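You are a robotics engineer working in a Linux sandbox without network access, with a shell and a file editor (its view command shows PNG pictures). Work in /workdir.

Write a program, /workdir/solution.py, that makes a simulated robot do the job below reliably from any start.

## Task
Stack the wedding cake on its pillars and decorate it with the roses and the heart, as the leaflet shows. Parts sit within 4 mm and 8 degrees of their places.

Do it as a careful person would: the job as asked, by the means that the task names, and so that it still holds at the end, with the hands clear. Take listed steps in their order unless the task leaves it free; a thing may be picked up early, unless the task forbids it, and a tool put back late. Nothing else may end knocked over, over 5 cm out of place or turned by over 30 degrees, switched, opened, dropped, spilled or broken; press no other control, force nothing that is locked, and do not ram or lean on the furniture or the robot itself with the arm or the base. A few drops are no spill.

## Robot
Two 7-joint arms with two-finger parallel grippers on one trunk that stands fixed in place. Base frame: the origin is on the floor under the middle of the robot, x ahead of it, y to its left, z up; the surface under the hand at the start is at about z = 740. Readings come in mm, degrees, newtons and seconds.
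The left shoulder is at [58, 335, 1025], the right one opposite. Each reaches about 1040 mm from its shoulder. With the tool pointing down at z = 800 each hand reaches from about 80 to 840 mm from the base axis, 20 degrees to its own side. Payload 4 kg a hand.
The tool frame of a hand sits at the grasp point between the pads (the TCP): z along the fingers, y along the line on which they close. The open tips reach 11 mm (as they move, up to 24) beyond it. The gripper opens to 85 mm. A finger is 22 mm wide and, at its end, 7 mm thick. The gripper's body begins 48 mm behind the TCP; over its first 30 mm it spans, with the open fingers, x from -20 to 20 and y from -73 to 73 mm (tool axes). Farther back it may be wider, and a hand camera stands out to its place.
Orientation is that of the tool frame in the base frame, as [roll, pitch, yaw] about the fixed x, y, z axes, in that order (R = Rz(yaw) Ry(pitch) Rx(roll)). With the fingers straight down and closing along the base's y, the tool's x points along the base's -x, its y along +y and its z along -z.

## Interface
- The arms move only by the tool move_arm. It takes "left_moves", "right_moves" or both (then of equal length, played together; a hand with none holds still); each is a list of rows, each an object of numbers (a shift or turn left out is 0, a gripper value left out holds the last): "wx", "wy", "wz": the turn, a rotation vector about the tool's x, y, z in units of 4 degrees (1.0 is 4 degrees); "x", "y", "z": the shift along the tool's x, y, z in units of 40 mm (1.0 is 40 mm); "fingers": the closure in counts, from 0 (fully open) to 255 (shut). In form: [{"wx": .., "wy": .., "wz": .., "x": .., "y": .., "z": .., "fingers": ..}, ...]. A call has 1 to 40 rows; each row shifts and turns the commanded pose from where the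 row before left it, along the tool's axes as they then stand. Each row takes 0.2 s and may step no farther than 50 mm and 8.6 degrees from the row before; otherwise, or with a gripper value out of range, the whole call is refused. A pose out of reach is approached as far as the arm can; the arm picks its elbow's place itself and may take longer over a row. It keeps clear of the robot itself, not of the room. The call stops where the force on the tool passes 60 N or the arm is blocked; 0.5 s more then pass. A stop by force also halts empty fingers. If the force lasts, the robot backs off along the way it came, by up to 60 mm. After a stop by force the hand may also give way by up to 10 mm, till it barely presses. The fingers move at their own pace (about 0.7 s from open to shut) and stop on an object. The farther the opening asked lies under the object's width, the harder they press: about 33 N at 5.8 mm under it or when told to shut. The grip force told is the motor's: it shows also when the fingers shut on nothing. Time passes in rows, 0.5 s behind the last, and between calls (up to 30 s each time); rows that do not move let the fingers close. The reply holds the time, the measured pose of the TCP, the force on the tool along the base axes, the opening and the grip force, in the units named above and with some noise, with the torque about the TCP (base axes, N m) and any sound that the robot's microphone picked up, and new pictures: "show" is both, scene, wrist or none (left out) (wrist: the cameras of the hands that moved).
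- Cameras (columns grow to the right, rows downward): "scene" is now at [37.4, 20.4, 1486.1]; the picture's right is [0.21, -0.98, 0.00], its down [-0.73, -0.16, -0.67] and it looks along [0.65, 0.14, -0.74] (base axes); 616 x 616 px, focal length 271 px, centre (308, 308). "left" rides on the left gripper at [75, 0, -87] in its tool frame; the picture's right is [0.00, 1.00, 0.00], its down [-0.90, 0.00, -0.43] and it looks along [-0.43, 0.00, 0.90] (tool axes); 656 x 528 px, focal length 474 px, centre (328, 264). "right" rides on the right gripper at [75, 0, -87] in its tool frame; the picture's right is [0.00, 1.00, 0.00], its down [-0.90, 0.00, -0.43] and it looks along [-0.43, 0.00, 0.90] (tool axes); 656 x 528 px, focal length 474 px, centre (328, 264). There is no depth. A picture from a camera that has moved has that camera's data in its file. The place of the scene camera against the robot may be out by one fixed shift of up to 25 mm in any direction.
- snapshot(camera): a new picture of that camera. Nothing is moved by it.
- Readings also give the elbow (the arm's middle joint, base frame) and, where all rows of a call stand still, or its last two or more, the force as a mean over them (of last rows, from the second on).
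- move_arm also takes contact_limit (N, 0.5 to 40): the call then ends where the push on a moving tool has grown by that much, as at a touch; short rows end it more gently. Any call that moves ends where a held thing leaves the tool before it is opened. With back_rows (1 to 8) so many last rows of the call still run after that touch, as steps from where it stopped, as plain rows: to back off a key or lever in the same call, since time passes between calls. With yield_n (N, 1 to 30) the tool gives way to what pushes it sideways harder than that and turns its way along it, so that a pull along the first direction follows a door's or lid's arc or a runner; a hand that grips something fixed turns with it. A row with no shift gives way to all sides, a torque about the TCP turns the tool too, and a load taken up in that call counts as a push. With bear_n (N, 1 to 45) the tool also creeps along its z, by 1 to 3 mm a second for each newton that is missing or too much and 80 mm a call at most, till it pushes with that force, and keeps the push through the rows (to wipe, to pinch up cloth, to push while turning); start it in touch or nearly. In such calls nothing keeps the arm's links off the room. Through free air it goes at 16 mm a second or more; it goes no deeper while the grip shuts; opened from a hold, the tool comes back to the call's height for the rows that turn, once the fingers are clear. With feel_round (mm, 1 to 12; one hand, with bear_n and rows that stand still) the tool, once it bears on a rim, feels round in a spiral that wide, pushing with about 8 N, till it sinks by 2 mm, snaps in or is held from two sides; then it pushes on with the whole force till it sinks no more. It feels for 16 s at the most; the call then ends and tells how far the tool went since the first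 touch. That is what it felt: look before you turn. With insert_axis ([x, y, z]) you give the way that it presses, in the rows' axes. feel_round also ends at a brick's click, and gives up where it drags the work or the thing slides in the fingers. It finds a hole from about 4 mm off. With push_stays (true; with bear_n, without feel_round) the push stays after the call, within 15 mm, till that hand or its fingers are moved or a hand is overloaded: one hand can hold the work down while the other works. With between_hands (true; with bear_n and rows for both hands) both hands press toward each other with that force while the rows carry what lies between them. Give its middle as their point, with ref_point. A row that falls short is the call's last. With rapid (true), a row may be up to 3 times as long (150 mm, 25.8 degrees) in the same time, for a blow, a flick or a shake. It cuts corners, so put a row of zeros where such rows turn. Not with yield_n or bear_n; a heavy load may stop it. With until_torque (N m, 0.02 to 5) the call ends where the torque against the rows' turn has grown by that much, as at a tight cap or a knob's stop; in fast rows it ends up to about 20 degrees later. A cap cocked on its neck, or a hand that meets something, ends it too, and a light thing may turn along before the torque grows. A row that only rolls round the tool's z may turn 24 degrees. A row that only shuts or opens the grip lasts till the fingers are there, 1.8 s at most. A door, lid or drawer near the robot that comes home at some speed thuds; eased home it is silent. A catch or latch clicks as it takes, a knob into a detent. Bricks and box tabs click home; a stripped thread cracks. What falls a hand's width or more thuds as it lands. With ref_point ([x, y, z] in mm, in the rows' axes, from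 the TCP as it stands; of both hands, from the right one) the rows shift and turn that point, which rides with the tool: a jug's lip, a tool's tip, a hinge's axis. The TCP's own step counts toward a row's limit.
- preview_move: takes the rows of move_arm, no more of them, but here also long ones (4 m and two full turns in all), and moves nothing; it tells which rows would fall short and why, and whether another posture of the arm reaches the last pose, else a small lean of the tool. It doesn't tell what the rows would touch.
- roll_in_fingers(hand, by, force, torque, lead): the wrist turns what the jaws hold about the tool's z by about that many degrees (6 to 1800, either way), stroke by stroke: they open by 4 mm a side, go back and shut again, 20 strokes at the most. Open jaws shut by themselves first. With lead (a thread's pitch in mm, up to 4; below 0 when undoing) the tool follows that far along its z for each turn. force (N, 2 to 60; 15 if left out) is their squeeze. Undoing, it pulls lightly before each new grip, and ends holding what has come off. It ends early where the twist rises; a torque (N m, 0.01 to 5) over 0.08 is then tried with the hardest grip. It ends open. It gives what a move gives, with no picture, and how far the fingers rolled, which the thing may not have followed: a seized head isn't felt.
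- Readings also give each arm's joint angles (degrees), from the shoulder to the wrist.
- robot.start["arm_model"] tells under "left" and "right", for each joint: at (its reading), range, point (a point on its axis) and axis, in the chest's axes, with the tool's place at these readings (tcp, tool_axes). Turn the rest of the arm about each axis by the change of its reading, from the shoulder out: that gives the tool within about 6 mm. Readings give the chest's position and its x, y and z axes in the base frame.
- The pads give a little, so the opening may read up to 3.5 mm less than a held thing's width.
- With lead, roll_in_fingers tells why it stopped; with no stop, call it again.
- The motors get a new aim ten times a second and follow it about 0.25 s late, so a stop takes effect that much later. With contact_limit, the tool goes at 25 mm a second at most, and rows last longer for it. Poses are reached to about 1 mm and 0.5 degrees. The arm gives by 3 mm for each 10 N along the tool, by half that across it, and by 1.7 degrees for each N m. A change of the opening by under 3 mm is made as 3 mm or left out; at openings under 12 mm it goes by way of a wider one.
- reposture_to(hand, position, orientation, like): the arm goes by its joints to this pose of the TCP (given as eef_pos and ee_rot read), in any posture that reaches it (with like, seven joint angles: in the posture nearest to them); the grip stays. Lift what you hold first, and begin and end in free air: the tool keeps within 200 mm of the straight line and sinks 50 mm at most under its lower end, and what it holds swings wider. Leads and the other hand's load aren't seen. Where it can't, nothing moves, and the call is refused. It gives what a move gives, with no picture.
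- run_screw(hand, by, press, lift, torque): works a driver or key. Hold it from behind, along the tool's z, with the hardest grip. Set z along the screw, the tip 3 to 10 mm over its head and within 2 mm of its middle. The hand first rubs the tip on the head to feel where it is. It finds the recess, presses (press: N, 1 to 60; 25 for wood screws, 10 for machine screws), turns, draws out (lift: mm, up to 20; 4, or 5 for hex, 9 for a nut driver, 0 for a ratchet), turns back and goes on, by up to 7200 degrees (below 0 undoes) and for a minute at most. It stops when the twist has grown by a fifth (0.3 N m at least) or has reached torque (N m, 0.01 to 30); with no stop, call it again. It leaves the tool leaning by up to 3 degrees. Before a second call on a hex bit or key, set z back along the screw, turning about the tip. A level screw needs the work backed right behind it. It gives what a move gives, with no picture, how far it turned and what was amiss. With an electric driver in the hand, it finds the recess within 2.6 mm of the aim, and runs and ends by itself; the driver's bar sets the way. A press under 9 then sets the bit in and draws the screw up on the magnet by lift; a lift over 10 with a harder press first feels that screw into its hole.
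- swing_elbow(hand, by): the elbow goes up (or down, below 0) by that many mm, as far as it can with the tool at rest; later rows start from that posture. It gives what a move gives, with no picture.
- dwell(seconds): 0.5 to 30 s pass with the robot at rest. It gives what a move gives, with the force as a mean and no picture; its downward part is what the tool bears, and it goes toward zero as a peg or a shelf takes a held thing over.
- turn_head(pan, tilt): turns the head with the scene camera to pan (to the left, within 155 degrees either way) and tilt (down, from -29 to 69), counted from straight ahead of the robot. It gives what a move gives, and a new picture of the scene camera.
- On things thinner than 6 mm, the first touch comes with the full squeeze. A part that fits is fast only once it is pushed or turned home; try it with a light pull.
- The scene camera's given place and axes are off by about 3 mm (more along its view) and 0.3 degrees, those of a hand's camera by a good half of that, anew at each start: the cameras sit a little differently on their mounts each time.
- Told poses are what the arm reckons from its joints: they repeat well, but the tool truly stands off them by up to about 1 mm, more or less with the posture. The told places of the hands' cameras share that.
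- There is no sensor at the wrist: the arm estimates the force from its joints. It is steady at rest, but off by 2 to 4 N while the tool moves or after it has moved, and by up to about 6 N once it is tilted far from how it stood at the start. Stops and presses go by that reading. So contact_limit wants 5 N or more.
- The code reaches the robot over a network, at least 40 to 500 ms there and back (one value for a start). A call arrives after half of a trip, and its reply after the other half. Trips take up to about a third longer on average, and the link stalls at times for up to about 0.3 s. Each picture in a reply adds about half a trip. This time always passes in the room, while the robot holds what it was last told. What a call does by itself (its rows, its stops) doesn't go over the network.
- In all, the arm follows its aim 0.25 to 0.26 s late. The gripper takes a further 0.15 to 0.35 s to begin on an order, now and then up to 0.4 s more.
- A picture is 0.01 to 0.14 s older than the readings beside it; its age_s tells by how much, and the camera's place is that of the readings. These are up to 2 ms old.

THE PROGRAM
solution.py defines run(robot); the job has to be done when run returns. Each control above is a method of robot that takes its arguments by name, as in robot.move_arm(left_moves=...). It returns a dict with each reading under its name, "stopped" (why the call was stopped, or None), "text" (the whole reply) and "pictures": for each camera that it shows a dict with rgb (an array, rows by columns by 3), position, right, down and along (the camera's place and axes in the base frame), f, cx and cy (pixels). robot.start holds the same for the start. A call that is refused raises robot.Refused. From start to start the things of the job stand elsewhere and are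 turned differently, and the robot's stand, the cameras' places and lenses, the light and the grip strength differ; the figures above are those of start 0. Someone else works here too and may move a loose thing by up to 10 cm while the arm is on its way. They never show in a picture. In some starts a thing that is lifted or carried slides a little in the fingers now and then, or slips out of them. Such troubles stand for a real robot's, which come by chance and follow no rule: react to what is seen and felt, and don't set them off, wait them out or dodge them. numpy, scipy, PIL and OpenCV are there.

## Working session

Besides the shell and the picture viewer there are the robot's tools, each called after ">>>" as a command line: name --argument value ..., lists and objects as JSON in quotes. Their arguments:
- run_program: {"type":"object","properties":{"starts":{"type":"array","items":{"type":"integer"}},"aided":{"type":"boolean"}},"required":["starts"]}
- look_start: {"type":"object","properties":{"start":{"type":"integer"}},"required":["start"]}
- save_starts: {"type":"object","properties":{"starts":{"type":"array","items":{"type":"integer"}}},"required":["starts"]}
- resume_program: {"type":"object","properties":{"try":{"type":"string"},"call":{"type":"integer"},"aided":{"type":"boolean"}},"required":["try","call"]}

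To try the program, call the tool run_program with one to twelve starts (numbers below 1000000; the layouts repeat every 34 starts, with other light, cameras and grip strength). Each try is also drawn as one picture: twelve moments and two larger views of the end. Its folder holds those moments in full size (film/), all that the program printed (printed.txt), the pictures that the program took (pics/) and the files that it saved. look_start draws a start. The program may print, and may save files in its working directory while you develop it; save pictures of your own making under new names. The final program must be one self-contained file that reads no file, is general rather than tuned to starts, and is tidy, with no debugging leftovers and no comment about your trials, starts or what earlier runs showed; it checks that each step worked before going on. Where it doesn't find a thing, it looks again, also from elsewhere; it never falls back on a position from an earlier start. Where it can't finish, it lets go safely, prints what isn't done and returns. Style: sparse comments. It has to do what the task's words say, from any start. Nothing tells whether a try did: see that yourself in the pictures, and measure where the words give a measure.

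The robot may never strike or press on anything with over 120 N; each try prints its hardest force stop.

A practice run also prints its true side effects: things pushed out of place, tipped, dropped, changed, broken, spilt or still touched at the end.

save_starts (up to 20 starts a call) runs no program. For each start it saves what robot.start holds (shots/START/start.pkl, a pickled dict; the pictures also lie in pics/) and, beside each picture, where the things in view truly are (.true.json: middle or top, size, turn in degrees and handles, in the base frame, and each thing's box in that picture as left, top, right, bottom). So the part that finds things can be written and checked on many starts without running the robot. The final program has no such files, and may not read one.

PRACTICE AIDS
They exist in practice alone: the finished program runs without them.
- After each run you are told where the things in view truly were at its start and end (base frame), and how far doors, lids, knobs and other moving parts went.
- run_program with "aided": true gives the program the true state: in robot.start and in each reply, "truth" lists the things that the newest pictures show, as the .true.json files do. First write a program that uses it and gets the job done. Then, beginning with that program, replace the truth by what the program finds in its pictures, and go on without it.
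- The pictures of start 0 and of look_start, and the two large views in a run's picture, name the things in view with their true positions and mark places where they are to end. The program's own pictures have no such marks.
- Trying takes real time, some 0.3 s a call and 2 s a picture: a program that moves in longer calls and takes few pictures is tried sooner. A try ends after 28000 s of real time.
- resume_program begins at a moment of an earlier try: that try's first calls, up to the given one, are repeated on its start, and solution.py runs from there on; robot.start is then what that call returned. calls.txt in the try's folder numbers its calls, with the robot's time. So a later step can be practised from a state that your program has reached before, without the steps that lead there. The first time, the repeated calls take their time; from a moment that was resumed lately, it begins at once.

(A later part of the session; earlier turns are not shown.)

>>> run_program --starts '[64,56,100,113,140,183,217]'

```text
start 64: the program ran to its end; ended at 895 s after 518 calls; force stops 0; side effects: none; picture: runs/070_start64/film.png
truly, at the start (base frame, mm): bottom cake tier middle [648.0, 205.0, 781.0], turned -90.0 degrees; middle cake tier middle [532.0, 445.0, 773.0], turned -98.0 degrees; small cake tier middle [694.0, 403.0, 769.0], turned -78.0 degrees; long pillar middle [624.0, 13.0, 802.0], turned -54.0 degrees; short pillar middle [582.0, -18.0, 796.0], turned -54.0 degrees; sugar rose middle [498.0, -79.0, 781.0], turned -54.0 degrees; long pillar middle [654.0, -28.0, 802.0], turned -54.0 degrees; short pillar middle [612.0, -58.0, 796.0], turned -54.0 degrees; sugar rose middle [527.0, -119.0, 781.0], turned -54.0 degrees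; long pillar middle [683.0, -68.0, 802.0], turned -54.0 degrees; short pillar middle [641.0, -99.0, 796.0], turned -54.0 degrees; sugar rose middle [557.0, -160.0, 781.0], turned -54.0 degrees; long pillar middle [712.0, -109.0, 802.0], turned -54.0 degrees; short pillar middle [670.0, -139.0, 796.0], turned -54.0 degrees; sugar rose middle [586.0, -200.0, 781.0], turned -54.0 degrees; large sugar rose middle [555.0, -68.0, 783.0], turned -54.0 degrees
truly, at the end (base frame, mm): bottom cake tier middle [648.0, 205.0, 781.0], turned -90.0 degrees; middle cake tier middle [649.0, 204.0, 920.0], turned -90.0 degrees; small cake tier middle [648.0, 204.0, 1027.0], turned -90.0 degrees; sugar rose middle [647.0, 134.0, 821.0], turned -27.0 degrees; long pillar middle [611.0, 168.0, 842.0], turned -27.0 degrees; short pillar middle [627.0, 183.0, 967.0], turned -19.0 degrees; sugar rose middle [648.0, 274.0, 821.0], turned -13.0 degrees; long pillar middle [611.0, 240.0, 842.0], turned -22.0 degrees; short pillar middle [628.0, 224.0, 967.0], turned -82.0 degrees; sugar rose middle [577.0, 204.0, 821.0], turned -39.0 degrees; heart topper middle [649.0, 204.0, 1071.0], turned -90.0 degrees; gingerbread fence middle [585.0, 659.0, 774.0], turned -90.0 degrees; striped candy stick middle [535.0, 695.0, 770.0], turned -90.0 degrees; lower tree half middle [630.0, 653.0, 781.0], turned -90.0 degrees; spacer ring middle [580.0, -465.0, 745.0], turned -90.0 degrees; ribbed ring middle [580.0, -375.0, 747.0], turned -90.0 degrees

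start 56: the program ran to its end; ended at 715 s after 517 calls; force stops 0; side effects: none; picture: runs/070_start56/film.png
truly, at the start (base frame, mm): bottom cake tier middle [615.0, 182.0, 781.0], turned -92.0 degrees; middle cake tier middle [531.0, 410.0, 773.0], turned -92.0 degrees; small cake tier middle [677.0, 362.0, 769.0], turned -92.0 degrees; long pillar middle [673.0, 8.0, 802.0], turned -64.0 degrees; short pillar middle [627.0, -15.0, 796.0], turned -64.0 degrees; sugar rose middle [533.0, -60.0, 781.0], turned -64.0 degrees; long pillar middle [695.0, -37.0, 802.0], turned -64.0 degrees; short pillar middle [648.0, -60.0, 796.0], turned -64.0 degrees; sugar rose middle [555.0, -105.0, 781.0], turned -64.0 degrees; long pillar middle [717.0, -82.0, 802.0], turned -64.0 degrees; short pillar middle [670.0, -105.0, 796.0], turned -64.0 degrees; sugar rose middle [577.0, -150.0, 781.0], turned -64.0 degrees; long pillar middle [739.0, -127.0, 802.0], turned -64.0 degrees; short pillar middle [692.0, -150.0, 796.0], turned -64.0 degrees; sugar rose middle [598.0, -195.0, 781.0], turned -64.0 degrees; large sugar rose middle [591.0, -60.0, 783.0], turned -64.0 degrees
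truly, at the end (base frame, mm): bottom cake tier middle [615.0, 182.0, 781.0], turned -92.0 degrees; middle cake tier middle [615.0, 184.0, 920.0], turned -92.0 degrees; small cake tier middle [615.0, 184.0, 1027.0], turned -92.0 degrees; sugar rose middle [612.0, 113.0, 821.0], turned -45.0 degrees; long pillar middle [577.0, 148.0, 842.0], turned -75.0 degrees; short pillar middle [594.0, 163.0, 967.0], turned -38.0 degrees; sugar rose middle [617.0, 252.0, 821.0], turned -30.0 degrees; long pillar middle [580.0, 220.0, 842.0], turned -65.0 degrees; short pillar middle [594.0, 206.0, 967.0], turned -85.0 degrees; sugar rose middle [545.0, 185.0, 821.0], turned -41.0 degrees; heart topper middle [616.0, 184.0, 1071.0], turned -91.0 degrees; gingerbread fence middle [585.0, 659.0, 774.0], turned -90.0 degrees; striped candy stick middle [535.0, 695.0, 770.0], turned -90.0 degrees; lower tree half middle [630.0, 653.0, 781.0], turned -90.0 degrees; spacer ring middle [580.0, -465.0, 745.0], turned -90.0 degrees; ribbed ring middle [580.0, -375.0, 747.0], turned -90.0 degrees

start 100: the program ran to its end; ended at 855 s after 518 calls; force stops 0; side effects: none; picture: runs/070_start100/film.png
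truly, at the start (base frame, mm): bottom cake tier middle [641.0, 170.0, 781.0], turned -87.0 degrees; middle cake tier middle [521.0, 410.0, 773.0], turned -64.0 degrees; small cake tier middle [707.0, 430.0, 769.0], turned -96.0 degrees; long pillar middle [596.0, -4.0, 802.0], turned -68.0 degrees; short pillar middle [547.0, -24.0, 796.0], turned -68.0 degrees; sugar rose middle [451.0, -63.0, 781.0], turned -68.0 degrees; long pillar middle [614.0, -51.0, 802.0], turned -68.0 degrees; short pillar middle [566.0, -70.0, 796.0], turned -68.0 degrees; sugar rose middle [469.0, -109.0, 781.0], turned -68.0 degrees; long pillar middle [633.0, -97.0, 802.0], turned -68.0 degrees; short pillar middle [585.0, -117.0, 796.0], turned -68.0 degrees; sugar rose middle [488.0, -155.0, 781.0], turned -68.0 degrees; long pillar middle [651.0, -144.0, 802.0], turned -68.0 degrees; short pillar middle [603.0, -163.0, 796.0], turned -68.0 degrees; sugar rose middle [507.0, -202.0, 781.0], turned -68.0 degrees; large sugar rose middle [508.0, -66.0, 783.0], turned -68.0 degrees
truly, at the end (base frame, mm): bottom cake tier middle [641.0, 170.0, 781.0], turned -87.0 degrees; middle cake tier middle [640.0, 171.0, 920.0], turned -88.0 degrees; small cake tier middle [640.0, 172.0, 1027.0], turned -89.0 degrees; sugar rose middle [644.0, 101.0, 821.0], turned -53.0 degrees; long pillar middle [605.0, 133.0, 842.0], turned -91.0 degrees; short pillar middle [618.0, 191.0, 967.0], turned -42.0 degrees; sugar rose middle [637.0, 241.0, 821.0], turned -29.0 degrees; long pillar middle [602.0, 205.0, 842.0], turned -84.0 degrees; short pillar middle [620.0, 150.0, 967.0], turned -82.0 degrees; sugar rose middle [571.0, 168.0, 821.0], turned -51.0 degrees; heart topper middle [640.0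, 172.0, 1071.0], turned -88.0 degrees; gingerbread fence middle [585.0, 659.0, 774.0], turned -90.0 degrees; striped candy stick middle [535.0, 695.0, 770.0], turned -90.0 degrees; lower tree half middle [630.0, 653.0, 781.0], turned -90.0 degrees; spacer ring middle [580.0, -465.0, 745.0], turned -90.0 degrees; ribbed ring middle [580.0, -375.0, 747.0], turned -90.0 degrees

start 113: the program ran to its end; ended at 777 s after 518 calls; force stops 0; side effects: none; picture: runs/070_start113/film.png
truly, at the start (base frame, mm): bottom cake tier middle [603.0, 185.0, 781.0], turned -77.0 degrees; middle cake tier middle [541.0, 444.0, 773.0], turned -94.0 degrees; small cake tier middle [737.0, 420.0, 769.0], turned -88.0 degrees; long pillar middle [747.0, -50.0, 802.0], turned -103.0 degrees; short pillar middle [696.0, -38.0, 796.0], turned -103.0 degrees; sugar rose middle [595.0, -16.0, 781.0], turned -103.0 degrees; long pillar middle [736.0, -98.0, 802.0], turned -103.0 degrees; short pillar middle [685.0, -87.0, 796.0], turned -103.0 degrees; sugar rose middle [584.0, -64.0, 781.0], turned -103.0 degrees; long pillar middle [725.0, -147.0, 802.0], turned -103.0 degrees; short pillar middle [674.0, -136.0, 796.0], turned -103.0 degrees; sugar rose middle [573.0, -113.0, 781.0], turned -103.0 degrees; long pillar middle [714.0, -196.0, 802.0], turned -103.0 degrees; short pillar middle [663.0, -185.0, 796.0], turned -103.0 degrees; sugar rose middle [562.0, -162.0, 781.0], turned -103.0 degrees; large sugar rose middle [640.0, -51.0, 783.0], turned -103.0 degrees
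truly, at the end (base frame, mm): bottom cake tier middle [603.0, 185.0, 781.0], turned -77.0 degrees; middle cake tier middle [603.0, 187.0, 920.0], turned -77.0 degrees; small cake tier middle [603.0, 187.0, 1027.0], turned -77.0 degrees; sugar rose middle [535.0, 170.0, 821.0], turned -86.0 degrees; sugar rose middle [586.0, 254.0, 821.0], turned -120.0 degrees; long pillar middle [576.0, 143.0, 842.0], turned -81.0 degrees; short pillar middle [578.0, 203.0, 967.0], turned -107.0 degrees; sugar rose middle [618.0, 118.0, 821.0], turned -135.0 degrees; long pillar middle [560.0, 213.0, 842.0], turned -88.0 degrees; short pillar middle [587.0, 163.0, 967.0], turned -82.0 degrees; heart topper middle [604.0, 187.0, 1071.0], turned -77.0 degrees; gingerbread fence middle [585.0, 659.0, 774.0], turned -90.0 degrees; striped candy stick middle [535.0, 695.0, 770.0], turned -90.0 degrees; lower tree half middle [630.0, 653.0, 781.0], turned -90.0 degrees; spacer ring middle [580.0, -465.0, 745.0], turned -90.0 degrees; ribbed ring middle [580.0, -375.0, 747.0], turned -90.0 degrees

start 140: the program ran to its end; ended at 681 s after 517 calls; force stops 0; side effects: none; picture: runs/070_start140/film.png
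truly, at the start (base frame, mm): bottom cake tier middle [663.0, 198.0, 781.0], turned -85.0 degrees; middle cake tier middle [525.0, 434.0, 773.0], turned -92.0 degrees; small cake tier middle [706.0, 383.0, 769.0], turned -97.0 degrees; long pillar middle [636.0, -42.0, 802.0], turned -111.0 degrees; short pillar middle [587.0, -23.0, 796.0], turned -111.0 degrees; sugar rose middle [490.0, 14.0, 781.0], turned -111.0 degrees; long pillar middle [618.0, -89.0, 802.0], turned -111.0 degrees; short pillar middle [569.0, -70.0, 796.0], turned -111.0 degrees; sugar rose middle [472.0, -33.0, 781.0], turned -111.0 degrees; long pillar middle [600.0, -135.0, 802.0], turned -111.0 degrees; short pillar middle [551.0, -117.0, 796.0], turned -111.0 degrees; sugar rose middle [454.0, -80.0, 781.0], turned -111.0 degrees; long pillar middle [582.0, -182.0, 802.0], turned -111.0 degrees; short pillar middle [533.0, -163.0, 796.0], turned -111.0 degrees; sugar rose middle [436.0, -126.0, 781.0], turned -111.0 degrees; large sugar rose middle [530.0, -28.0, 783.0], turned -111.0 degrees
truly, at the end (base frame, mm): bottom cake tier middle [663.0, 198.0, 781.0], turned -85.0 degrees; middle cake tier middle [663.0, 198.0, 920.0], turned -85.0 degrees; small cake tier middle [663.0, 198.0, 1027.0], turned -86.0 degrees; sugar rose middle [593.0, 193.0, 821.0], turned -89.0 degrees; sugar rose middle [656.0, 268.0, 821.0], turned -119.0 degrees; long pillar middle [624.0, 231.0, 842.0], turned -90.0 degrees; short pillar middle [640.0, 216.0, 967.0], turned -113.0 degrees; sugar rose middle [668.0, 129.0, 821.0], turned -132.0 degrees; long pillar middle [630.0, 160.0, 842.0], turned -100.0 degrees; short pillar middle [643.0, 175.0, 967.0], turned -80.0 degrees; heart topper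 middle [663.0, 198.0, 1071.0], turned -86.0 degrees; gingerbread fence middle [585.0, 659.0, 774.0], turned -90.0 degrees; striped candy stick middle [535.0, 695.0, 770.0], turned -90.0 degrees; lower tree half middle [630.0, 653.0, 781.0], turned -90.0 degrees; spacer ring middle [580.0, -465.0, 745.0], turned -90.0 degrees; ribbed ring middle [580.0, -375.0, 747.0], turned -90.0 degrees

start 183: the program ran to its end; ended at 739 s after 528 calls; force stops 0; side effects: none; picture: runs/070_start183/film.png
truly, at the start (base frame, mm): bottom cake tier middle [587.0, 195.0, 781.0], turned -95.0 degrees; middle cake tier middle [540.0, 442.0, 773.0], turned -77.0 degrees; small cake tier middle [708.0, 384.0, 769.0], turned -105.0 degrees; long pillar middle [648.0, -13.0, 802.0], turned -71.0 degrees; short pillar middle [599.0, -30.0, 796.0], turned -71.0 degrees; sugar rose middle [501.0, -65.0, 781.0], turned -71.0 degrees; long pillar middle [665.0, -60.0, 802.0], turned -71.0 degrees; short pillar middle [616.0, -77.0, 796.0], turned -71.0 degrees; sugar rose middle [518.0, -112.0, 781.0], turned -71.0 degrees; long pillar middle [682.0, -107.0, 802.0], turned -71.0 degrees; short pillar middle [633.0, -125.0, 796.0], turned -71.0 degrees; sugar rose middle [534.0, -159.0, 781.0], turned -71.0 degrees; long pillar middle [698.0, -154.0, 802.0], turned -71.0 degrees; short pillar middle [649.0, -172.0, 796.0], turned -71.0 degrees; sugar rose middle [551.0, -206.0, 781.0], turned -71.0 degrees; large sugar rose middle [559.0, -71.0, 783.0], turned -71.0 degrees
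truly, at the end (base frame, mm): bottom cake tier middle [587.0, 195.0, 781.0], turned -95.0 degrees; middle cake tier middle [586.0, 194.0, 920.0], turned -95.0 degrees; small cake tier middle [586.0, 194.0, 1027.0], turned -95.0 degrees; short pillar middle [604.0, 172.0, 967.0], turned -49.0 degrees; sugar rose middle [582.0, 125.0, 821.0], turned -50.0 degrees; long pillar middle [548.0, 162.0, 842.0], turned -82.0 degrees; short pillar middle [567.0, 216.0, 967.0], turned -104.0 degrees; sugar rose middle [592.0, 264.0, 821.0], turned -33.0 degrees; long pillar middle [554.0, 234.0, 842.0], turned -64.0 degrees; short pillar middle [563.0, 174.0, 967.0], turned -81.0 degrees; sugar rose middle [518.0, 200.0, 821.0], turned -48.0 degrees; heart topper middle [587.0, 193.0, 1071.0], turned -95.0 degrees; gingerbread fence middle [585.0, 659.0, 774.0], turned -90.0 degrees; striped candy stick middle [535.0, 695.0, 770.0], turned -90.0 degrees; lower tree half middle [630.0, 653.0, 781.0], turned -90.0 degrees; spacer ring middle [580.0, -465.0, 745.0], turned -90.0 degrees

start 217: the program ran to its end; ended at 777 s after 521 calls; force stops 0; side effects: none; picture: runs/070_start217/film.png
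truly, at the start (base frame, mm): bottom cake tier middle [587.0, 195.0, 781.0], turned -95.0 degrees; middle cake tier middle [540.0, 442.0, 773.0], turned -77.0 degrees; small cake tier middle [708.0, 384.0, 769.0], turned -105.0 degrees; long pillar middle [648.0, -13.0, 802.0], turned -71.0 degrees; short pillar middle [599.0, -30.0, 796.0], turned -71.0 degrees; sugar rose middle [501.0, -65.0, 781.0], turned -71.0 degrees; long pillar middle [665.0, -60.0, 802.0], turned -71.0 degrees; short pillar middle [616.0, -77.0, 796.0], turned -71.0 degrees; sugar rose middle [518.0, -112.0, 781.0], turned -71.0 degrees; long pillar middle [682.0, -107.0, 802.0], turned -71.0 degrees; short pillar middle [633.0, -125.0, 796.0], turned -71.0 degrees; sugar rose middle [534.0, -159.0, 781.0], turned -71.0 degrees; long pillar middle [698.0, -154.0, 802.0], turned -71.0 degrees; short pillar middle [649.0, -172.0, 796.0], turned -71.0 degrees; sugar rose middle [551.0, -206.0, 781.0], turned -71.0 degrees; large sugar rose middle [559.0, -71.0, 783.0], turned -71.0 degrees
truly, at the end (base frame, mm): bottom cake tier middle [587.0, 195.0, 781.0], turned -95.0 degrees; middle cake tier middle [588.0, 195.0, 920.0], turned -94.0 degrees; small cake tier middle [588.0, 195.0, 1027.0], turned -95.0 degrees; sugar rose middle [581.0, 126.0, 821.0], turned -50.0 degrees; long pillar middle [549.0, 162.0, 842.0], turned -86.0 degrees; short pillar middle [569.0, 217.0, 967.0], turned -103.0 degrees; long pillar middle [555.0, 234.0, 842.0], turned -64.0 degrees; short pillar middle [565.0, 176.0, 967.0], turned -81.0 degrees; sugar rose middle [518.0, 200.0, 821.0], turned -49.0 degrees; heart topper middle [588.0, 195.0, 1071.0], turned -96.0 degrees; gingerbread fence middle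 [585.0, 659.0, 774.0], turned -90.0 degrees; striped candy stick middle [535.0, 695.0, 770.0], turned -90.0 degrees; lower tree half middle [630.0, 653.0, 781.0], turned -90.0 degrees; spacer ring middle [580.0, -465.0, 745.0], turned -90.0 degrees; ribbed ring middle [580.0, -375.0, 747.0], turned -90.0 degrees; pointed tree half middle [675.0, 653.0, 790.0], turned -90.0 degrees
```

View /workdir/runs/070_start64/film.png

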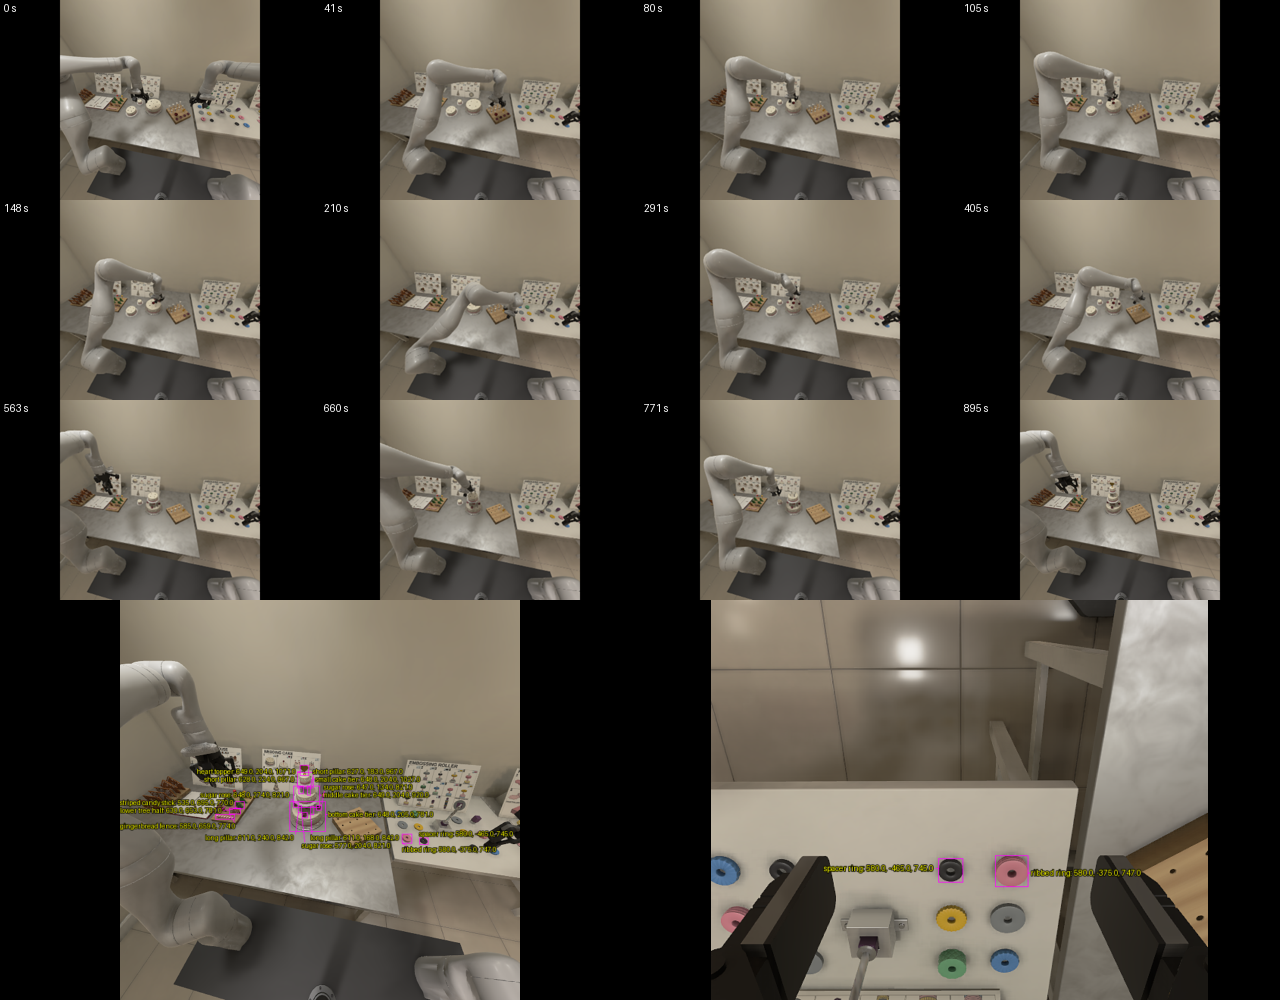

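```bash
cd /workdir; ls; find . /tmp -maxdepth 3 -iname "*leaf*" 2>/dev/null | head; ls runs/070_start64/pics | tail -6; ls runs/0[01]*/ -d | head -12
```

```text
dev
pics
runs
shots
solution.py
start0
./runs/003_start0/leaf1.png
./runs/003_start0/leaf1.pkl
./runs/003_start0/leaf0.png
./runs/003_start0/leaf0.pkl
./runs/004_start0/leaf2.png
./runs/004_start0/leaf1.png
./runs/004_start0/leaf2.pkl
./runs/004_start0/leaf1.pkl
./runs/004_start0/leaf0.png
./runs/004_start0/leaf3.png
561_left.json
561_left.png
565_left.json
565_left.png
568_left.json
568_left.png
runs/002_start1/
runs/003_start0/
runs/004_start0/
runs/005_start0/
runs/006_start0/
runs/007_start0/
runs/008_start0/
runs/009_start0/
runs/010_start0/
runs/011_start0/
runs/012_start0/
runs/013_start0/
```

>>> run_program --starts '[1000,2021,3333,4750,51234,600017,777777]'

```text
start 1000: the program ran to its end; ended at 846 s after 530 calls; force stops 0; side effects: none; picture: runs/071_start1000/film.png
truly, at the start (base frame, mm): bottom cake tier middle [664.0, 181.0, 781.0], turned -91.0 degrees; middle cake tier middle [585.0, 425.0, 773.0], turned -74.0 degrees; small cake tier middle [740.0, 399.0, 769.0], turned -83.0 degrees; long pillar middle [714.0, -46.0, 802.0], turned -97.0 degrees; short pillar middle [663.0, -40.0, 796.0], turned -97.0 degrees; sugar rose middle [560.0, -27.0, 781.0], turned -97.0 degrees; long pillar middle [708.0, -96.0, 802.0], turned -97.0 degrees; short pillar middle [657.0, -89.0, 796.0], turned -97.0 degrees; sugar rose middle [554.0, -77.0, 781.0], turned -97.0 degrees; long pillar middle [702.0, -145.0, 802.0], turned -97.0 degrees; short pillar middle [651.0, -139.0, 796.0], turned -97.0 degrees; sugar rose middle [548.0, -127.0, 781.0], turned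 -97.0 degrees; long pillar middle [696.0, -195.0, 802.0], turned -97.0 degrees; short pillar middle [645.0, -189.0, 796.0], turned -97.0 degrees; sugar rose middle [542.0, -176.0, 781.0], turned -97.0 degrees; large sugar rose middle [608.0, -58.0, 783.0], turned -97.0 degrees
truly, at the end (base frame, mm): bottom cake tier middle [664.0, 181.0, 781.0], turned -91.0 degrees; middle cake tier middle [664.0, 179.0, 920.0], turned -91.0 degrees; small cake tier middle [664.0, 180.0, 1027.0], turned -91.0 degrees; sugar rose middle [662.0, 111.0, 821.0], turned -69.0 degrees; long pillar middle [627.0, 145.0, 842.0], turned -92.0 degrees; short pillar middle [643.0, 201.0, 967.0], turned -116.0 degrees; sugar rose middle [664.0, 251.0, 821.0], turned -52.0 degrees; long pillar middle [628.0, 217.0, 842.0], turned -85.0 degrees; short pillar middle [643.0, 159.0, 967.0], turned -81.0 degrees; sugar rose middle [594.0, 182.0, 821.0], turned -67.0 degrees; large sugar rose middle [664.0, 181.0, 823.0], turned -77.0 degrees; heart topper middle [665.0, 179.0, 1071.0], turned -91.0 degrees; gingerbread fence middle [585.0, 659.0, 774.0], turned -90.0 degrees; striped candy stick middle [535.0, 695.0, 770.0], turned -90.0 degrees; lower tree half middle [630.0, 653.0, 781.0], turned -90.0 degrees; spacer ring middle [580.0, -465.0, 745.0], turned -90.0 degrees

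start 2021: the program ran to its end; ended at 924 s after 522 calls; force stops 0; side effects: none; picture: runs/071_start2021/film.png
truly, at the start (base frame, mm): bottom cake tier middle [678.0, 189.0, 781.0], turned -86.0 degrees; middle cake tier middle [525.0, 445.0, 773.0], turned -88.0 degrees; small cake tier middle [662.0, 452.0, 769.0], turned -100.0 degrees; long pillar middle [608.0, -30.0, 802.0], turned -101.0 degrees; short pillar middle [557.0, -20.0, 796.0], turned -101.0 degrees; sugar rose middle [454.0, 0.0, 781.0], turned -101.0 degrees; long pillar middle [598.0, -79.0, 802.0], turned -101.0 degrees; short pillar middle [547.0, -69.0, 796.0], turned -101.0 degrees; sugar rose middle [445.0, -49.0, 781.0], turned -101.0 degrees; long pillar middle [589.0, -128.0, 802.0], turned -101.0 degrees; short pillar middle [538.0, -118.0, 796.0], turned -101.0 degrees; sugar rose middle [436.0, -98.0, 781.0], turned -101.0 degrees; long pillar middle [579.0, -177.0, 802.0], turned -101.0 degrees; short pillar middle [528.0, -167.0, 796.0], turned -101.0 degrees; sugar rose middle [426.0, -148.0, 781.0], turned -101.0 degrees; large sugar rose middle [501.0, -35.0, 783.0], turned -101.0 degrees
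truly, at the end (base frame, mm): bottom cake tier middle [678.0, 189.0, 781.0], turned -86.0 degrees; middle cake tier middle [678.0, 188.0, 920.0], turned -86.0 degrees; small cake tier middle [678.0, 189.0, 1027.0], turned -86.0 degrees; sugar rose middle [683.0, 120.0, 821.0], turned -65.0 degrees; long pillar middle [645.0, 151.0, 842.0], turned -91.0 degrees; short pillar middle [656.0, 208.0, 967.0], turned -115.0 degrees; sugar rose middle [673.0, 259.0, 821.0], turned -40.0 degrees; long pillar middle [640.0, 223.0, 842.0], turned -83.0 degrees; short pillar middle [659.0, 167.0, 967.0], turned -80.0 degrees; sugar rose middle [608.0, 184.0, 821.0], turned -64.0 degrees; heart topper middle [678.0, 189.0, 1071.0], turned -86.0 degrees; gingerbread fence middle [585.0, 659.0, 774.0], turned -90.0 degrees; striped candy stick middle [535.0, 695.0, 770.0], turned -90.0 degrees; lower tree half middle [630.0, 653.0, 781.0], turned -90.0 degrees; spacer ring middle [580.0, -465.0, 745.0], turned -90.0 degrees; ribbed ring middle [580.0, -375.0, 747.0], turned -90.0 degrees

start 3333: the program ran to its end; ended at 733 s after 533 calls; force stops 0; side effects: none; picture: runs/071_start3333/film.png
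truly, at the start (base frame, mm): bottom cake tier middle [641.0, 198.0, 781.0], turned -97.0 degrees; middle cake tier middle [572.0, 416.0, 773.0], turned -88.0 degrees; small cake tier middle [736.0, 405.0, 769.0], turned -71.0 degrees; long pillar middle [667.0, -28.0, 802.0], turned -102.0 degrees; short pillar middle [616.0, -17.0, 796.0], turned -102.0 degrees; sugar rose middle [514.0, 4.0, 781.0], turned -102.0 degrees; long pillar middle [657.0, -77.0, 802.0], turned -102.0 degrees; short pillar middle [606.0, -66.0, 796.0], turned -102.0 degrees; sugar rose middle [504.0, -45.0, 781.0], turned -102.0 degrees; long pillar middle [647.0, -126.0, 802.0], turned -102.0 degrees; short pillar middle [596.0, -115.0, 796.0], turned -102.0 degrees; sugar rose middle [494.0, -94.0, 781.0], turned -102.0 degrees; long pillar middle [637.0, -175.0, 802.0], turned -102.0 degrees; short pillar middle [586.0, -164.0, 796.0], turned -102.0 degrees; sugar rose middle [484.0, -143.0, 781.0], turned -102.0 degrees; large sugar rose middle [560.0, -31.0, 783.0], turned -102.0 degrees
truly, at the end (base frame, mm): bottom cake tier middle [641.0, 198.0, 781.0], turned -97.0 degrees; middle cake tier middle [641.0, 198.0, 920.0], turned -98.0 degrees; small cake tier middle [642.0, 198.0, 1027.0], turned -98.0 degrees; short pillar middle [659.0, 175.0, 967.0], turned -80.0 degrees; sugar rose middle [571.0, 206.0, 821.0], turned -78.0 degrees; sugar rose middle [650.0, 268.0, 821.0], turned -119.0 degrees; long pillar middle [609.0, 238.0, 842.0], turned -88.0 degrees; short pillar middle [623.0, 221.0, 967.0], turned -115.0 degrees; sugar rose middle [631.0, 128.0, 821.0], turned -131.0 degrees; long pillar middle [600.0, 167.0, 842.0], turned -100.0 degrees; short pillar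 middle [618.0, 180.0, 967.0], turned -79.0 degrees; heart topper middle [643.0, 197.0, 1071.0], turned -98.0 degrees; gingerbread fence middle [585.0, 659.0, 774.0], turned -90.0 degrees; striped candy stick middle [535.0, 695.0, 770.0], turned -90.0 degrees; lower tree half middle [630.0, 653.0, 781.0], turned -90.0 degrees; spacer ring middle [580.0, -465.0, 745.0], turned -90.0 degrees

start 4750: the program ran to its end; ended at 896 s after 553 calls; force stops 0; side effects: none; picture: runs/071_start4750/film.png
truly, at the start (base frame, mm): bottom cake tier middle [616.0, 185.0, 781.0], turned -95.0 degrees; middle cake tier middle [586.0, 459.0, 773.0], turned -83.0 degrees; small cake tier middle [748.0, 370.0, 769.0], turned -93.0 degrees; long pillar middle [695.0, -35.0, 802.0], turned -102.0 degrees; short pillar middle [644.0, -24.0, 796.0], turned -102.0 degrees; sugar rose middle [543.0, -2.0, 781.0], turned -102.0 degrees; long pillar middle [685.0, -83.0, 802.0], turned -102.0 degrees; short pillar middle [634.0, -73.0, 796.0], turned -102.0 degrees; sugar rose middle [532.0, -51.0, 781.0], turned -102.0 degrees; long pillar middle [674.0, -132.0, 802.0], turned -102.0 degrees; short pillar middle [623.0, -121.0, 796.0], turned -102.0 degrees; sugar rose middle [522.0, -100.0, 781.0], turned -102.0 degrees; long pillar middle [664.0, -181.0, 802.0], turned -102.0 degrees; short pillar middle [613.0, -170.0, 796.0], turned -102.0 degrees; sugar rose middle [511.0, -148.0, 781.0], turned -102.0 degrees; large sugar rose middle [588.0, -37.0, 783.0], turned -102.0 degrees
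truly, at the end (base frame, mm): bottom cake tier middle [616.0, 185.0, 781.0], turned -95.0 degrees; middle cake tier middle [616.0, 184.0, 920.0], turned -96.0 degrees; small cake tier middle [616.0, 184.0, 1027.0], turned -95.0 degrees; short pillar middle [635.0, 162.0, 967.0], turned -82.0 degrees; sugar rose middle [547.0, 191.0, 821.0], turned -81.0 degrees; long pillar middle [577.0, 152.0, 842.0], turned -84.0 degrees; short pillar middle [597.0, 206.0, 967.0], turned -116.0 degrees; sugar rose middle [609.0, 114.0, 821.0], turned -135.0 degrees; long pillar middle [583.0, 224.0, 842.0], turned -75.0 degrees; short pillar middle [593.0, 164.0, 967.0], turned -81.0 degrees; heart topper middle [616.0, 184.0, 1071.0], turned -95.0 degrees; gingerbread fence middle [585.0, 659.0, 774.0], turned -90.0 degrees; striped candy stick middle [535.0, 695.0, 770.0], turned -90.0 degrees; lower tree half middle [630.0, 653.0, 781.0], turned -90.0 degrees; spacer ring middle [580.0, -465.0, 745.0], turned -90.0 degrees; ribbed ring middle [580.0, -375.0, 747.0], turned -90.0 degrees
Trying again: the middle tier is not to be seen.
Trying again: the middle tier is not to be seen.

start 51234: the program ran to its end; ended at 735 s after 518 calls; force stops 0; side effects: none; picture: runs/071_start51234/film.png
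truly, at the start (base frame, mm): bottom cake tier middle [648.0, 205.0, 781.0], turned -90.0 degrees; middle cake tier middle [532.0, 445.0, 773.0], turned -98.0 degrees; small cake tier middle [694.0, 403.0, 769.0], turned -78.0 degrees; long pillar middle [624.0, 13.0, 802.0], turned -54.0 degrees; short pillar middle [582.0, -18.0, 796.0], turned -54.0 degrees; sugar rose middle [498.0, -79.0, 781.0], turned -54.0 degrees; long pillar middle [654.0, -28.0, 802.0], turned -54.0 degrees; short pillar middle [612.0, -58.0, 796.0], turned -54.0 degrees; sugar rose middle [527.0, -119.0, 781.0], turned -54.0 degrees; long pillar middle [683.0, -68.0, 802.0], turned -54.0 degrees; short pillar middle [641.0, -99.0, 796.0], turned -54.0 degrees; sugar rose middle [557.0, -160.0, 781.0], turned -54.0 degrees; long pillar middle [712.0, -109.0, 802.0], turned -54.0 degrees; short pillar middle [670.0, -139.0, 796.0], turned -54.0 degrees; sugar rose middle [586.0, -200.0, 781.0], turned -54.0 degrees; large sugar rose middle [555.0, -68.0, 783.0], turned -54.0 degrees
truly, at the end (base frame, mm): bottom cake tier middle [648.0, 205.0, 781.0], turned -90.0 degrees; middle cake tier middle [647.0, 205.0, 920.0], turned -90.0 degrees; small cake tier middle [648.0, 206.0, 1027.0], turned -90.0 degrees; short pillar middle [668.0, 184.0, 967.0], turned -35.0 degrees; sugar rose middle [648.0, 135.0, 821.0], turned -27.0 degrees; long pillar middle [613.0, 169.0, 842.0], turned -18.0 degrees; short pillar middle [626.0, 185.0, 967.0], turned -19.0 degrees; sugar rose middle [648.0, 275.0, 821.0], turned -14.0 degrees; long pillar middle [612.0, 240.0, 842.0], turned -14.0 degrees; short pillar middle [627.0, 226.0, 967.0], turned -82.0 degrees; sugar rose middle [579.0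, 205.0, 821.0], turned -39.0 degrees; large sugar rose middle [648.0, 205.0, 823.0], turned -74.0 degrees; heart topper middle [647.0, 206.0, 1071.0], turned -90.0 degrees; gingerbread fence middle [585.0, 659.0, 774.0], turned -90.0 degrees; striped candy stick middle [535.0, 695.0, 770.0], turned -90.0 degrees; lower tree half middle [630.0, 653.0, 781.0], turned -90.0 degrees

start 600017: the program ran to its end; ended at 877 s after 518 calls; force stops 0; side effects: none; picture: runs/071_start600017/film.png
truly, at the start (base frame, mm): bottom cake tier middle [661.0, 169.0, 781.0], turned -87.0 degrees; middle cake tier middle [565.0, 434.0, 773.0], turned -89.0 degrees; small cake tier middle [713.0, 400.0, 769.0], turned -99.0 degrees; long pillar middle [695.0, -46.0, 802.0], turned -97.0 degrees; short pillar middle [643.0, -40.0, 796.0], turned -97.0 degrees; sugar rose middle [540.0, -28.0, 781.0], turned -97.0 degrees; long pillar middle [689.0, -96.0, 802.0], turned -97.0 degrees; short pillar middle [637.0, -90.0, 796.0], turned -97.0 degrees; sugar rose middle [534.0, -78.0, 781.0], turned -97.0 degrees; long pillar middle [683.0, -146.0, 802.0], turned -97.0 degrees; short pillar middle [632.0, -140.0, 796.0], turned -97.0 degrees; sugar rose middle [528.0, -128.0, 781.0], turned -97.0 degrees; long pillar middle [678.0, -195.0, 802.0], turned -97.0 degrees; short pillar middle [626.0, -189.0, 796.0], turned -97.0 degrees; sugar rose middle [523.0, -177.0, 781.0], turned -97.0 degrees; large sugar rose middle [589.0, -59.0, 783.0], turned -97.0 degrees
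truly, at the end (base frame, mm): bottom cake tier middle [661.0, 169.0, 781.0], turned -87.0 degrees; middle cake tier middle [661.0, 170.0, 920.0], turned -88.0 degrees; small cake tier middle [662.0, 170.0, 1027.0], turned -88.0 degrees; sugar rose middle [665.0, 100.0, 821.0], turned -68.0 degrees; long pillar middle [627.0, 132.0, 842.0], turned -89.0 degrees; short pillar middle [640.0, 190.0, 967.0], turned -116.0 degrees; sugar rose middle [657.0, 240.0, 821.0], turned -51.0 degrees; long pillar middle [623.0, 204.0, 842.0], turned -86.0 degrees; short pillar middle [640.0, 148.0, 967.0], turned -81.0 degrees; sugar rose middle [591.0, 166.0, 821.0], turned -67.0 degrees; large sugar rose middle [661.0, 170.0, 823.0], turned -77.0 degrees; heart topper middle [661.0, 170.0, 1071.0], turned -88.0 degrees; gingerbread fence middle [585.0, 659.0, 774.0], turned -90.0 degrees; striped candy stick middle [535.0, 695.0, 770.0], turned -90.0 degrees; lower tree half middle [630.0, 653.0, 781.0], turned -90.0 degrees; spacer ring middle [580.0, -465.0, 745.0], turned -90.0 degrees

start 777777: the program ran to its end; ended at 745 s after 518 calls; force stops 0; side effects: none; picture: runs/071_start777777/film.png
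truly, at the start (base frame, mm): bottom cake tier middle [659.0, 188.0, 781.0], turned -79.0 degrees; middle cake tier middle [557.0, 447.0, 773.0], turned -104.0 degrees; small cake tier middle [737.0, 402.0, 769.0], turned -92.0 degrees; long pillar middle [772.0, -48.0, 802.0], turned -110.0 degrees; short pillar middle [723.0, -31.0, 796.0], turned -110.0 degrees; sugar rose middle [625.0, 4.0, 781.0], turned -110.0 degrees; long pillar middle [755.0, -95.0, 802.0], turned -110.0 degrees; short pillar middle [706.0, -78.0, 796.0], turned -110.0 degrees; sugar rose middle [608.0, -43.0, 781.0], turned -110.0 degrees; long pillar middle [738.0, -143.0, 802.0], turned -110.0 degrees; short pillar middle [689.0, -125.0, 796.0], turned -110.0 degrees; sugar rose middle [591.0, -90.0, 781.0], turned -110.0 degrees; long pillar middle [722.0, -190.0, 802.0], turned -110.0 degrees; short pillar middle [673.0, -172.0, 796.0], turned -110.0 degrees; sugar rose middle [575.0, -138.0, 781.0], turned -110.0 degrees; large sugar rose middle [665.0, -37.0, 783.0], turned -110.0 degrees
truly, at the end (base frame, mm): bottom cake tier middle [659.0, 188.0, 781.0], turned -79.0 degrees; middle cake tier middle [660.0, 187.0, 920.0], turned -79.0 degrees; small cake tier middle [659.0, 186.0, 1027.0], turned -79.0 degrees; sugar rose middle [590.0, 175.0, 821.0], turned -96.0 degrees; sugar rose middle [645.0, 256.0, 821.0], turned -119.0 degrees; long pillar middle [630.0, 146.0, 842.0], turned -82.0 degrees; short pillar middle [635.0, 203.0, 967.0], turned -113.0 degrees; sugar rose middle [672.0, 119.0, 821.0], turned -129.0 degrees; long pillar middle [617.0, 216.0, 842.0], turned -85.0 degrees; short pillar middle [642.0, 162.0, 967.0], turned -80.0 degrees; large sugar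 rose middle [658.0, 188.0, 823.0], turned -91.0 degrees; heart topper middle [659.0, 186.0, 1071.0], turned -79.0 degrees; gingerbread fence middle [585.0, 659.0, 774.0], turned -90.0 degrees; striped candy stick middle [535.0, 695.0, 770.0], turned -90.0 degrees; lower tree half middle [630.0, 653.0, 781.0], turned -90.0 degrees; spacer ring middle [580.0, -465.0, 745.0], turned -90.0 degrees
```

```bash
cd /workdir; sed -n 1,90p runs/071_start4750/calls.txt | awk '{printf "%s:%s ", $1, substr($4,1,3)}'; echo; ls runs/071_start4750/pics | grep png | head -50 | tr '\n' ' '; cat dev/sheet.py
```

```text
1:rep 2:rep 3:sna 4:pre 5:mov 6:sna 7:pre 8:mov 9:sna 10:pre 11:mov 12:sna 13:pre 14:mov 15:sna 16:pre 17:mov 18:sna 19:pre 20:mov 21:sna 22:pre 23:mov 24:sna 25:pre 26:mov 27:sna 28:pre 29:mov 30:sna 31:mov 32:mov 33:mov 34:mov 35:pre 36:mov 37:sna 38:sna 39:pre 40:mov 41:sna 42:pre 43:mov 44:sna 45:mov 46:mov 47:mov 48:sna 49:mov 50:mov 51:sna 52:pre 53:mov 54:sna 55:pre 56:mov 57:sna 58:mov 59:mov 60:mov 61:mov 62:pre 63:mov 64:sna 65:sna 66:pre 67:mov 68:sna 69:pre 70:mov 71:sna 72:mov 73:mov 74:mov 75:sna 76:mov 77:mov 78:sna 79:pre 80:mov 81:sna 82:pre 83:mov 84:sna 85:mov 86:mov 87:mov 88:mov 89:pre 90:mov 
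000_left.png 000_right.png 000_scene.png 004_left.png 007_left.png 011_left.png 015_left.png 018_left.png 022_left.png 025_left.png 029_left.png 032_left.png 036_left.png 045_left.png 046_left.png 050_left.png 053_left.png 059_left.png 062_left.png 066_left.png 069_left.png 078_left.png 079_left.png 083_left.png 086_left.png 091_left.png 095_left.png 099_left.png 102_left.png 111_left.png 112_left.png 115_left.png 119_left.png 124_left.png 127_left.png 130_left.png 134_left.png 142_left.png 143_left.png 147_left.png 150_left.png 155_left.png 158_left.png 162_left.png 165_left.png 173_left.png 174_left.png 177_left.png 181_left.png 185_left.png import sys,glob
from PIL import Image, ImageDraw
def sheet(items,out,cols=3,scale=0.66):
    w,h=int(656*scale),int(528*scale)
    im=Image.new('RGB',(cols*w,-(-len(items)//cols)*h))
    for k,p in enumerate(items):
        a=Image.open(p).convert('RGB').resize((w,h),Image.LANCZOS); ImageDraw.Draw(a).text((4,4),p.split('runs/')[-1].replace('/pics',''),fill=(0,0,255))
        im.paste(a,(k%cols*w,k//cols*h))
    im.save(out)
```

View /workdir/runs/071_start4750/film.png

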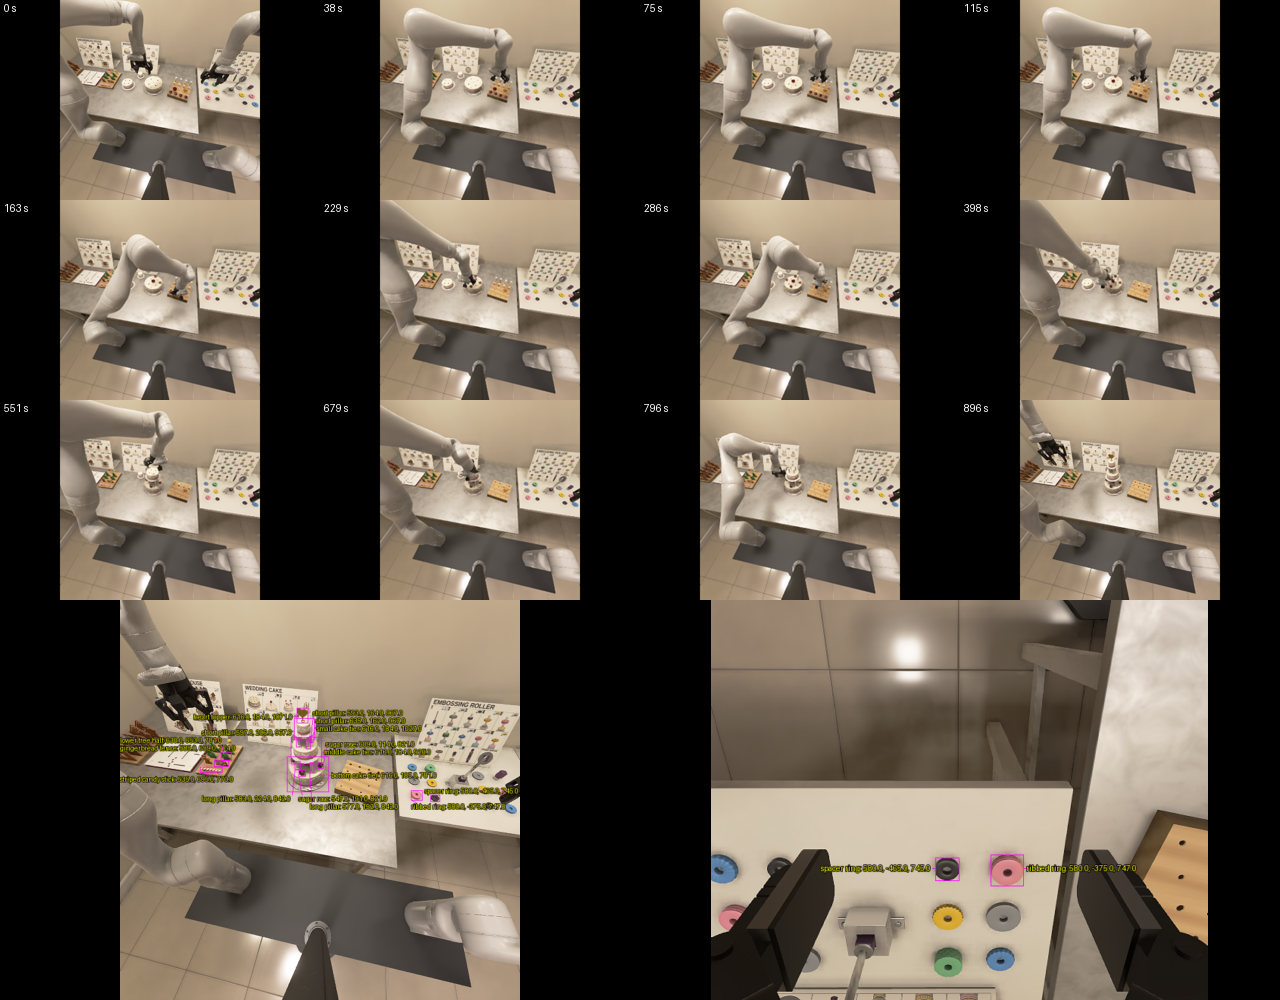

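```bash
cd /workdir; cmp solution.py dev/solution_v7_clean.py && echo same; wc -l solution.py; ls runs | tail -20; cat runs/071_start4750/printed.txt; ls runs/071_start4750; cat dev/sheet.py
```

```text
same
1515 solution.py
066_start72
067_start72
068_start30
068_start72
068_start78
069_start30
070_start100
070_start113
070_start140
070_start183
070_start217
070_start56
070_start64
071_start1000
071_start2021
071_start3333
071_start4750
071_start51234
071_start600017
071_start777777
Trying again: the middle tier is not to be seen.
Trying again: the middle tier is not to be seen.
calls.txt
film
film.png
pics
printed.txt
solution.py
import sys,glob
from PIL import Image, ImageDraw
def sheet(items,out,cols=3,scale=0.66):
    w,h=int(656*scale),int(528*scale)
    im=Image.new('RGB',(cols*w,-(-len(items)//cols)*h))
    for k,p in enumerate(items):
        a=Image.open(p).convert('RGB').resize((w,h),Image.LANCZOS); ImageDraw.Draw(a).text((4,4),p.split('runs/')[-1].replace('/pics',''),fill=(0,0,255))
        im.paste(a,(k%cols*w,k//cols*h))
    im.save(out)
```

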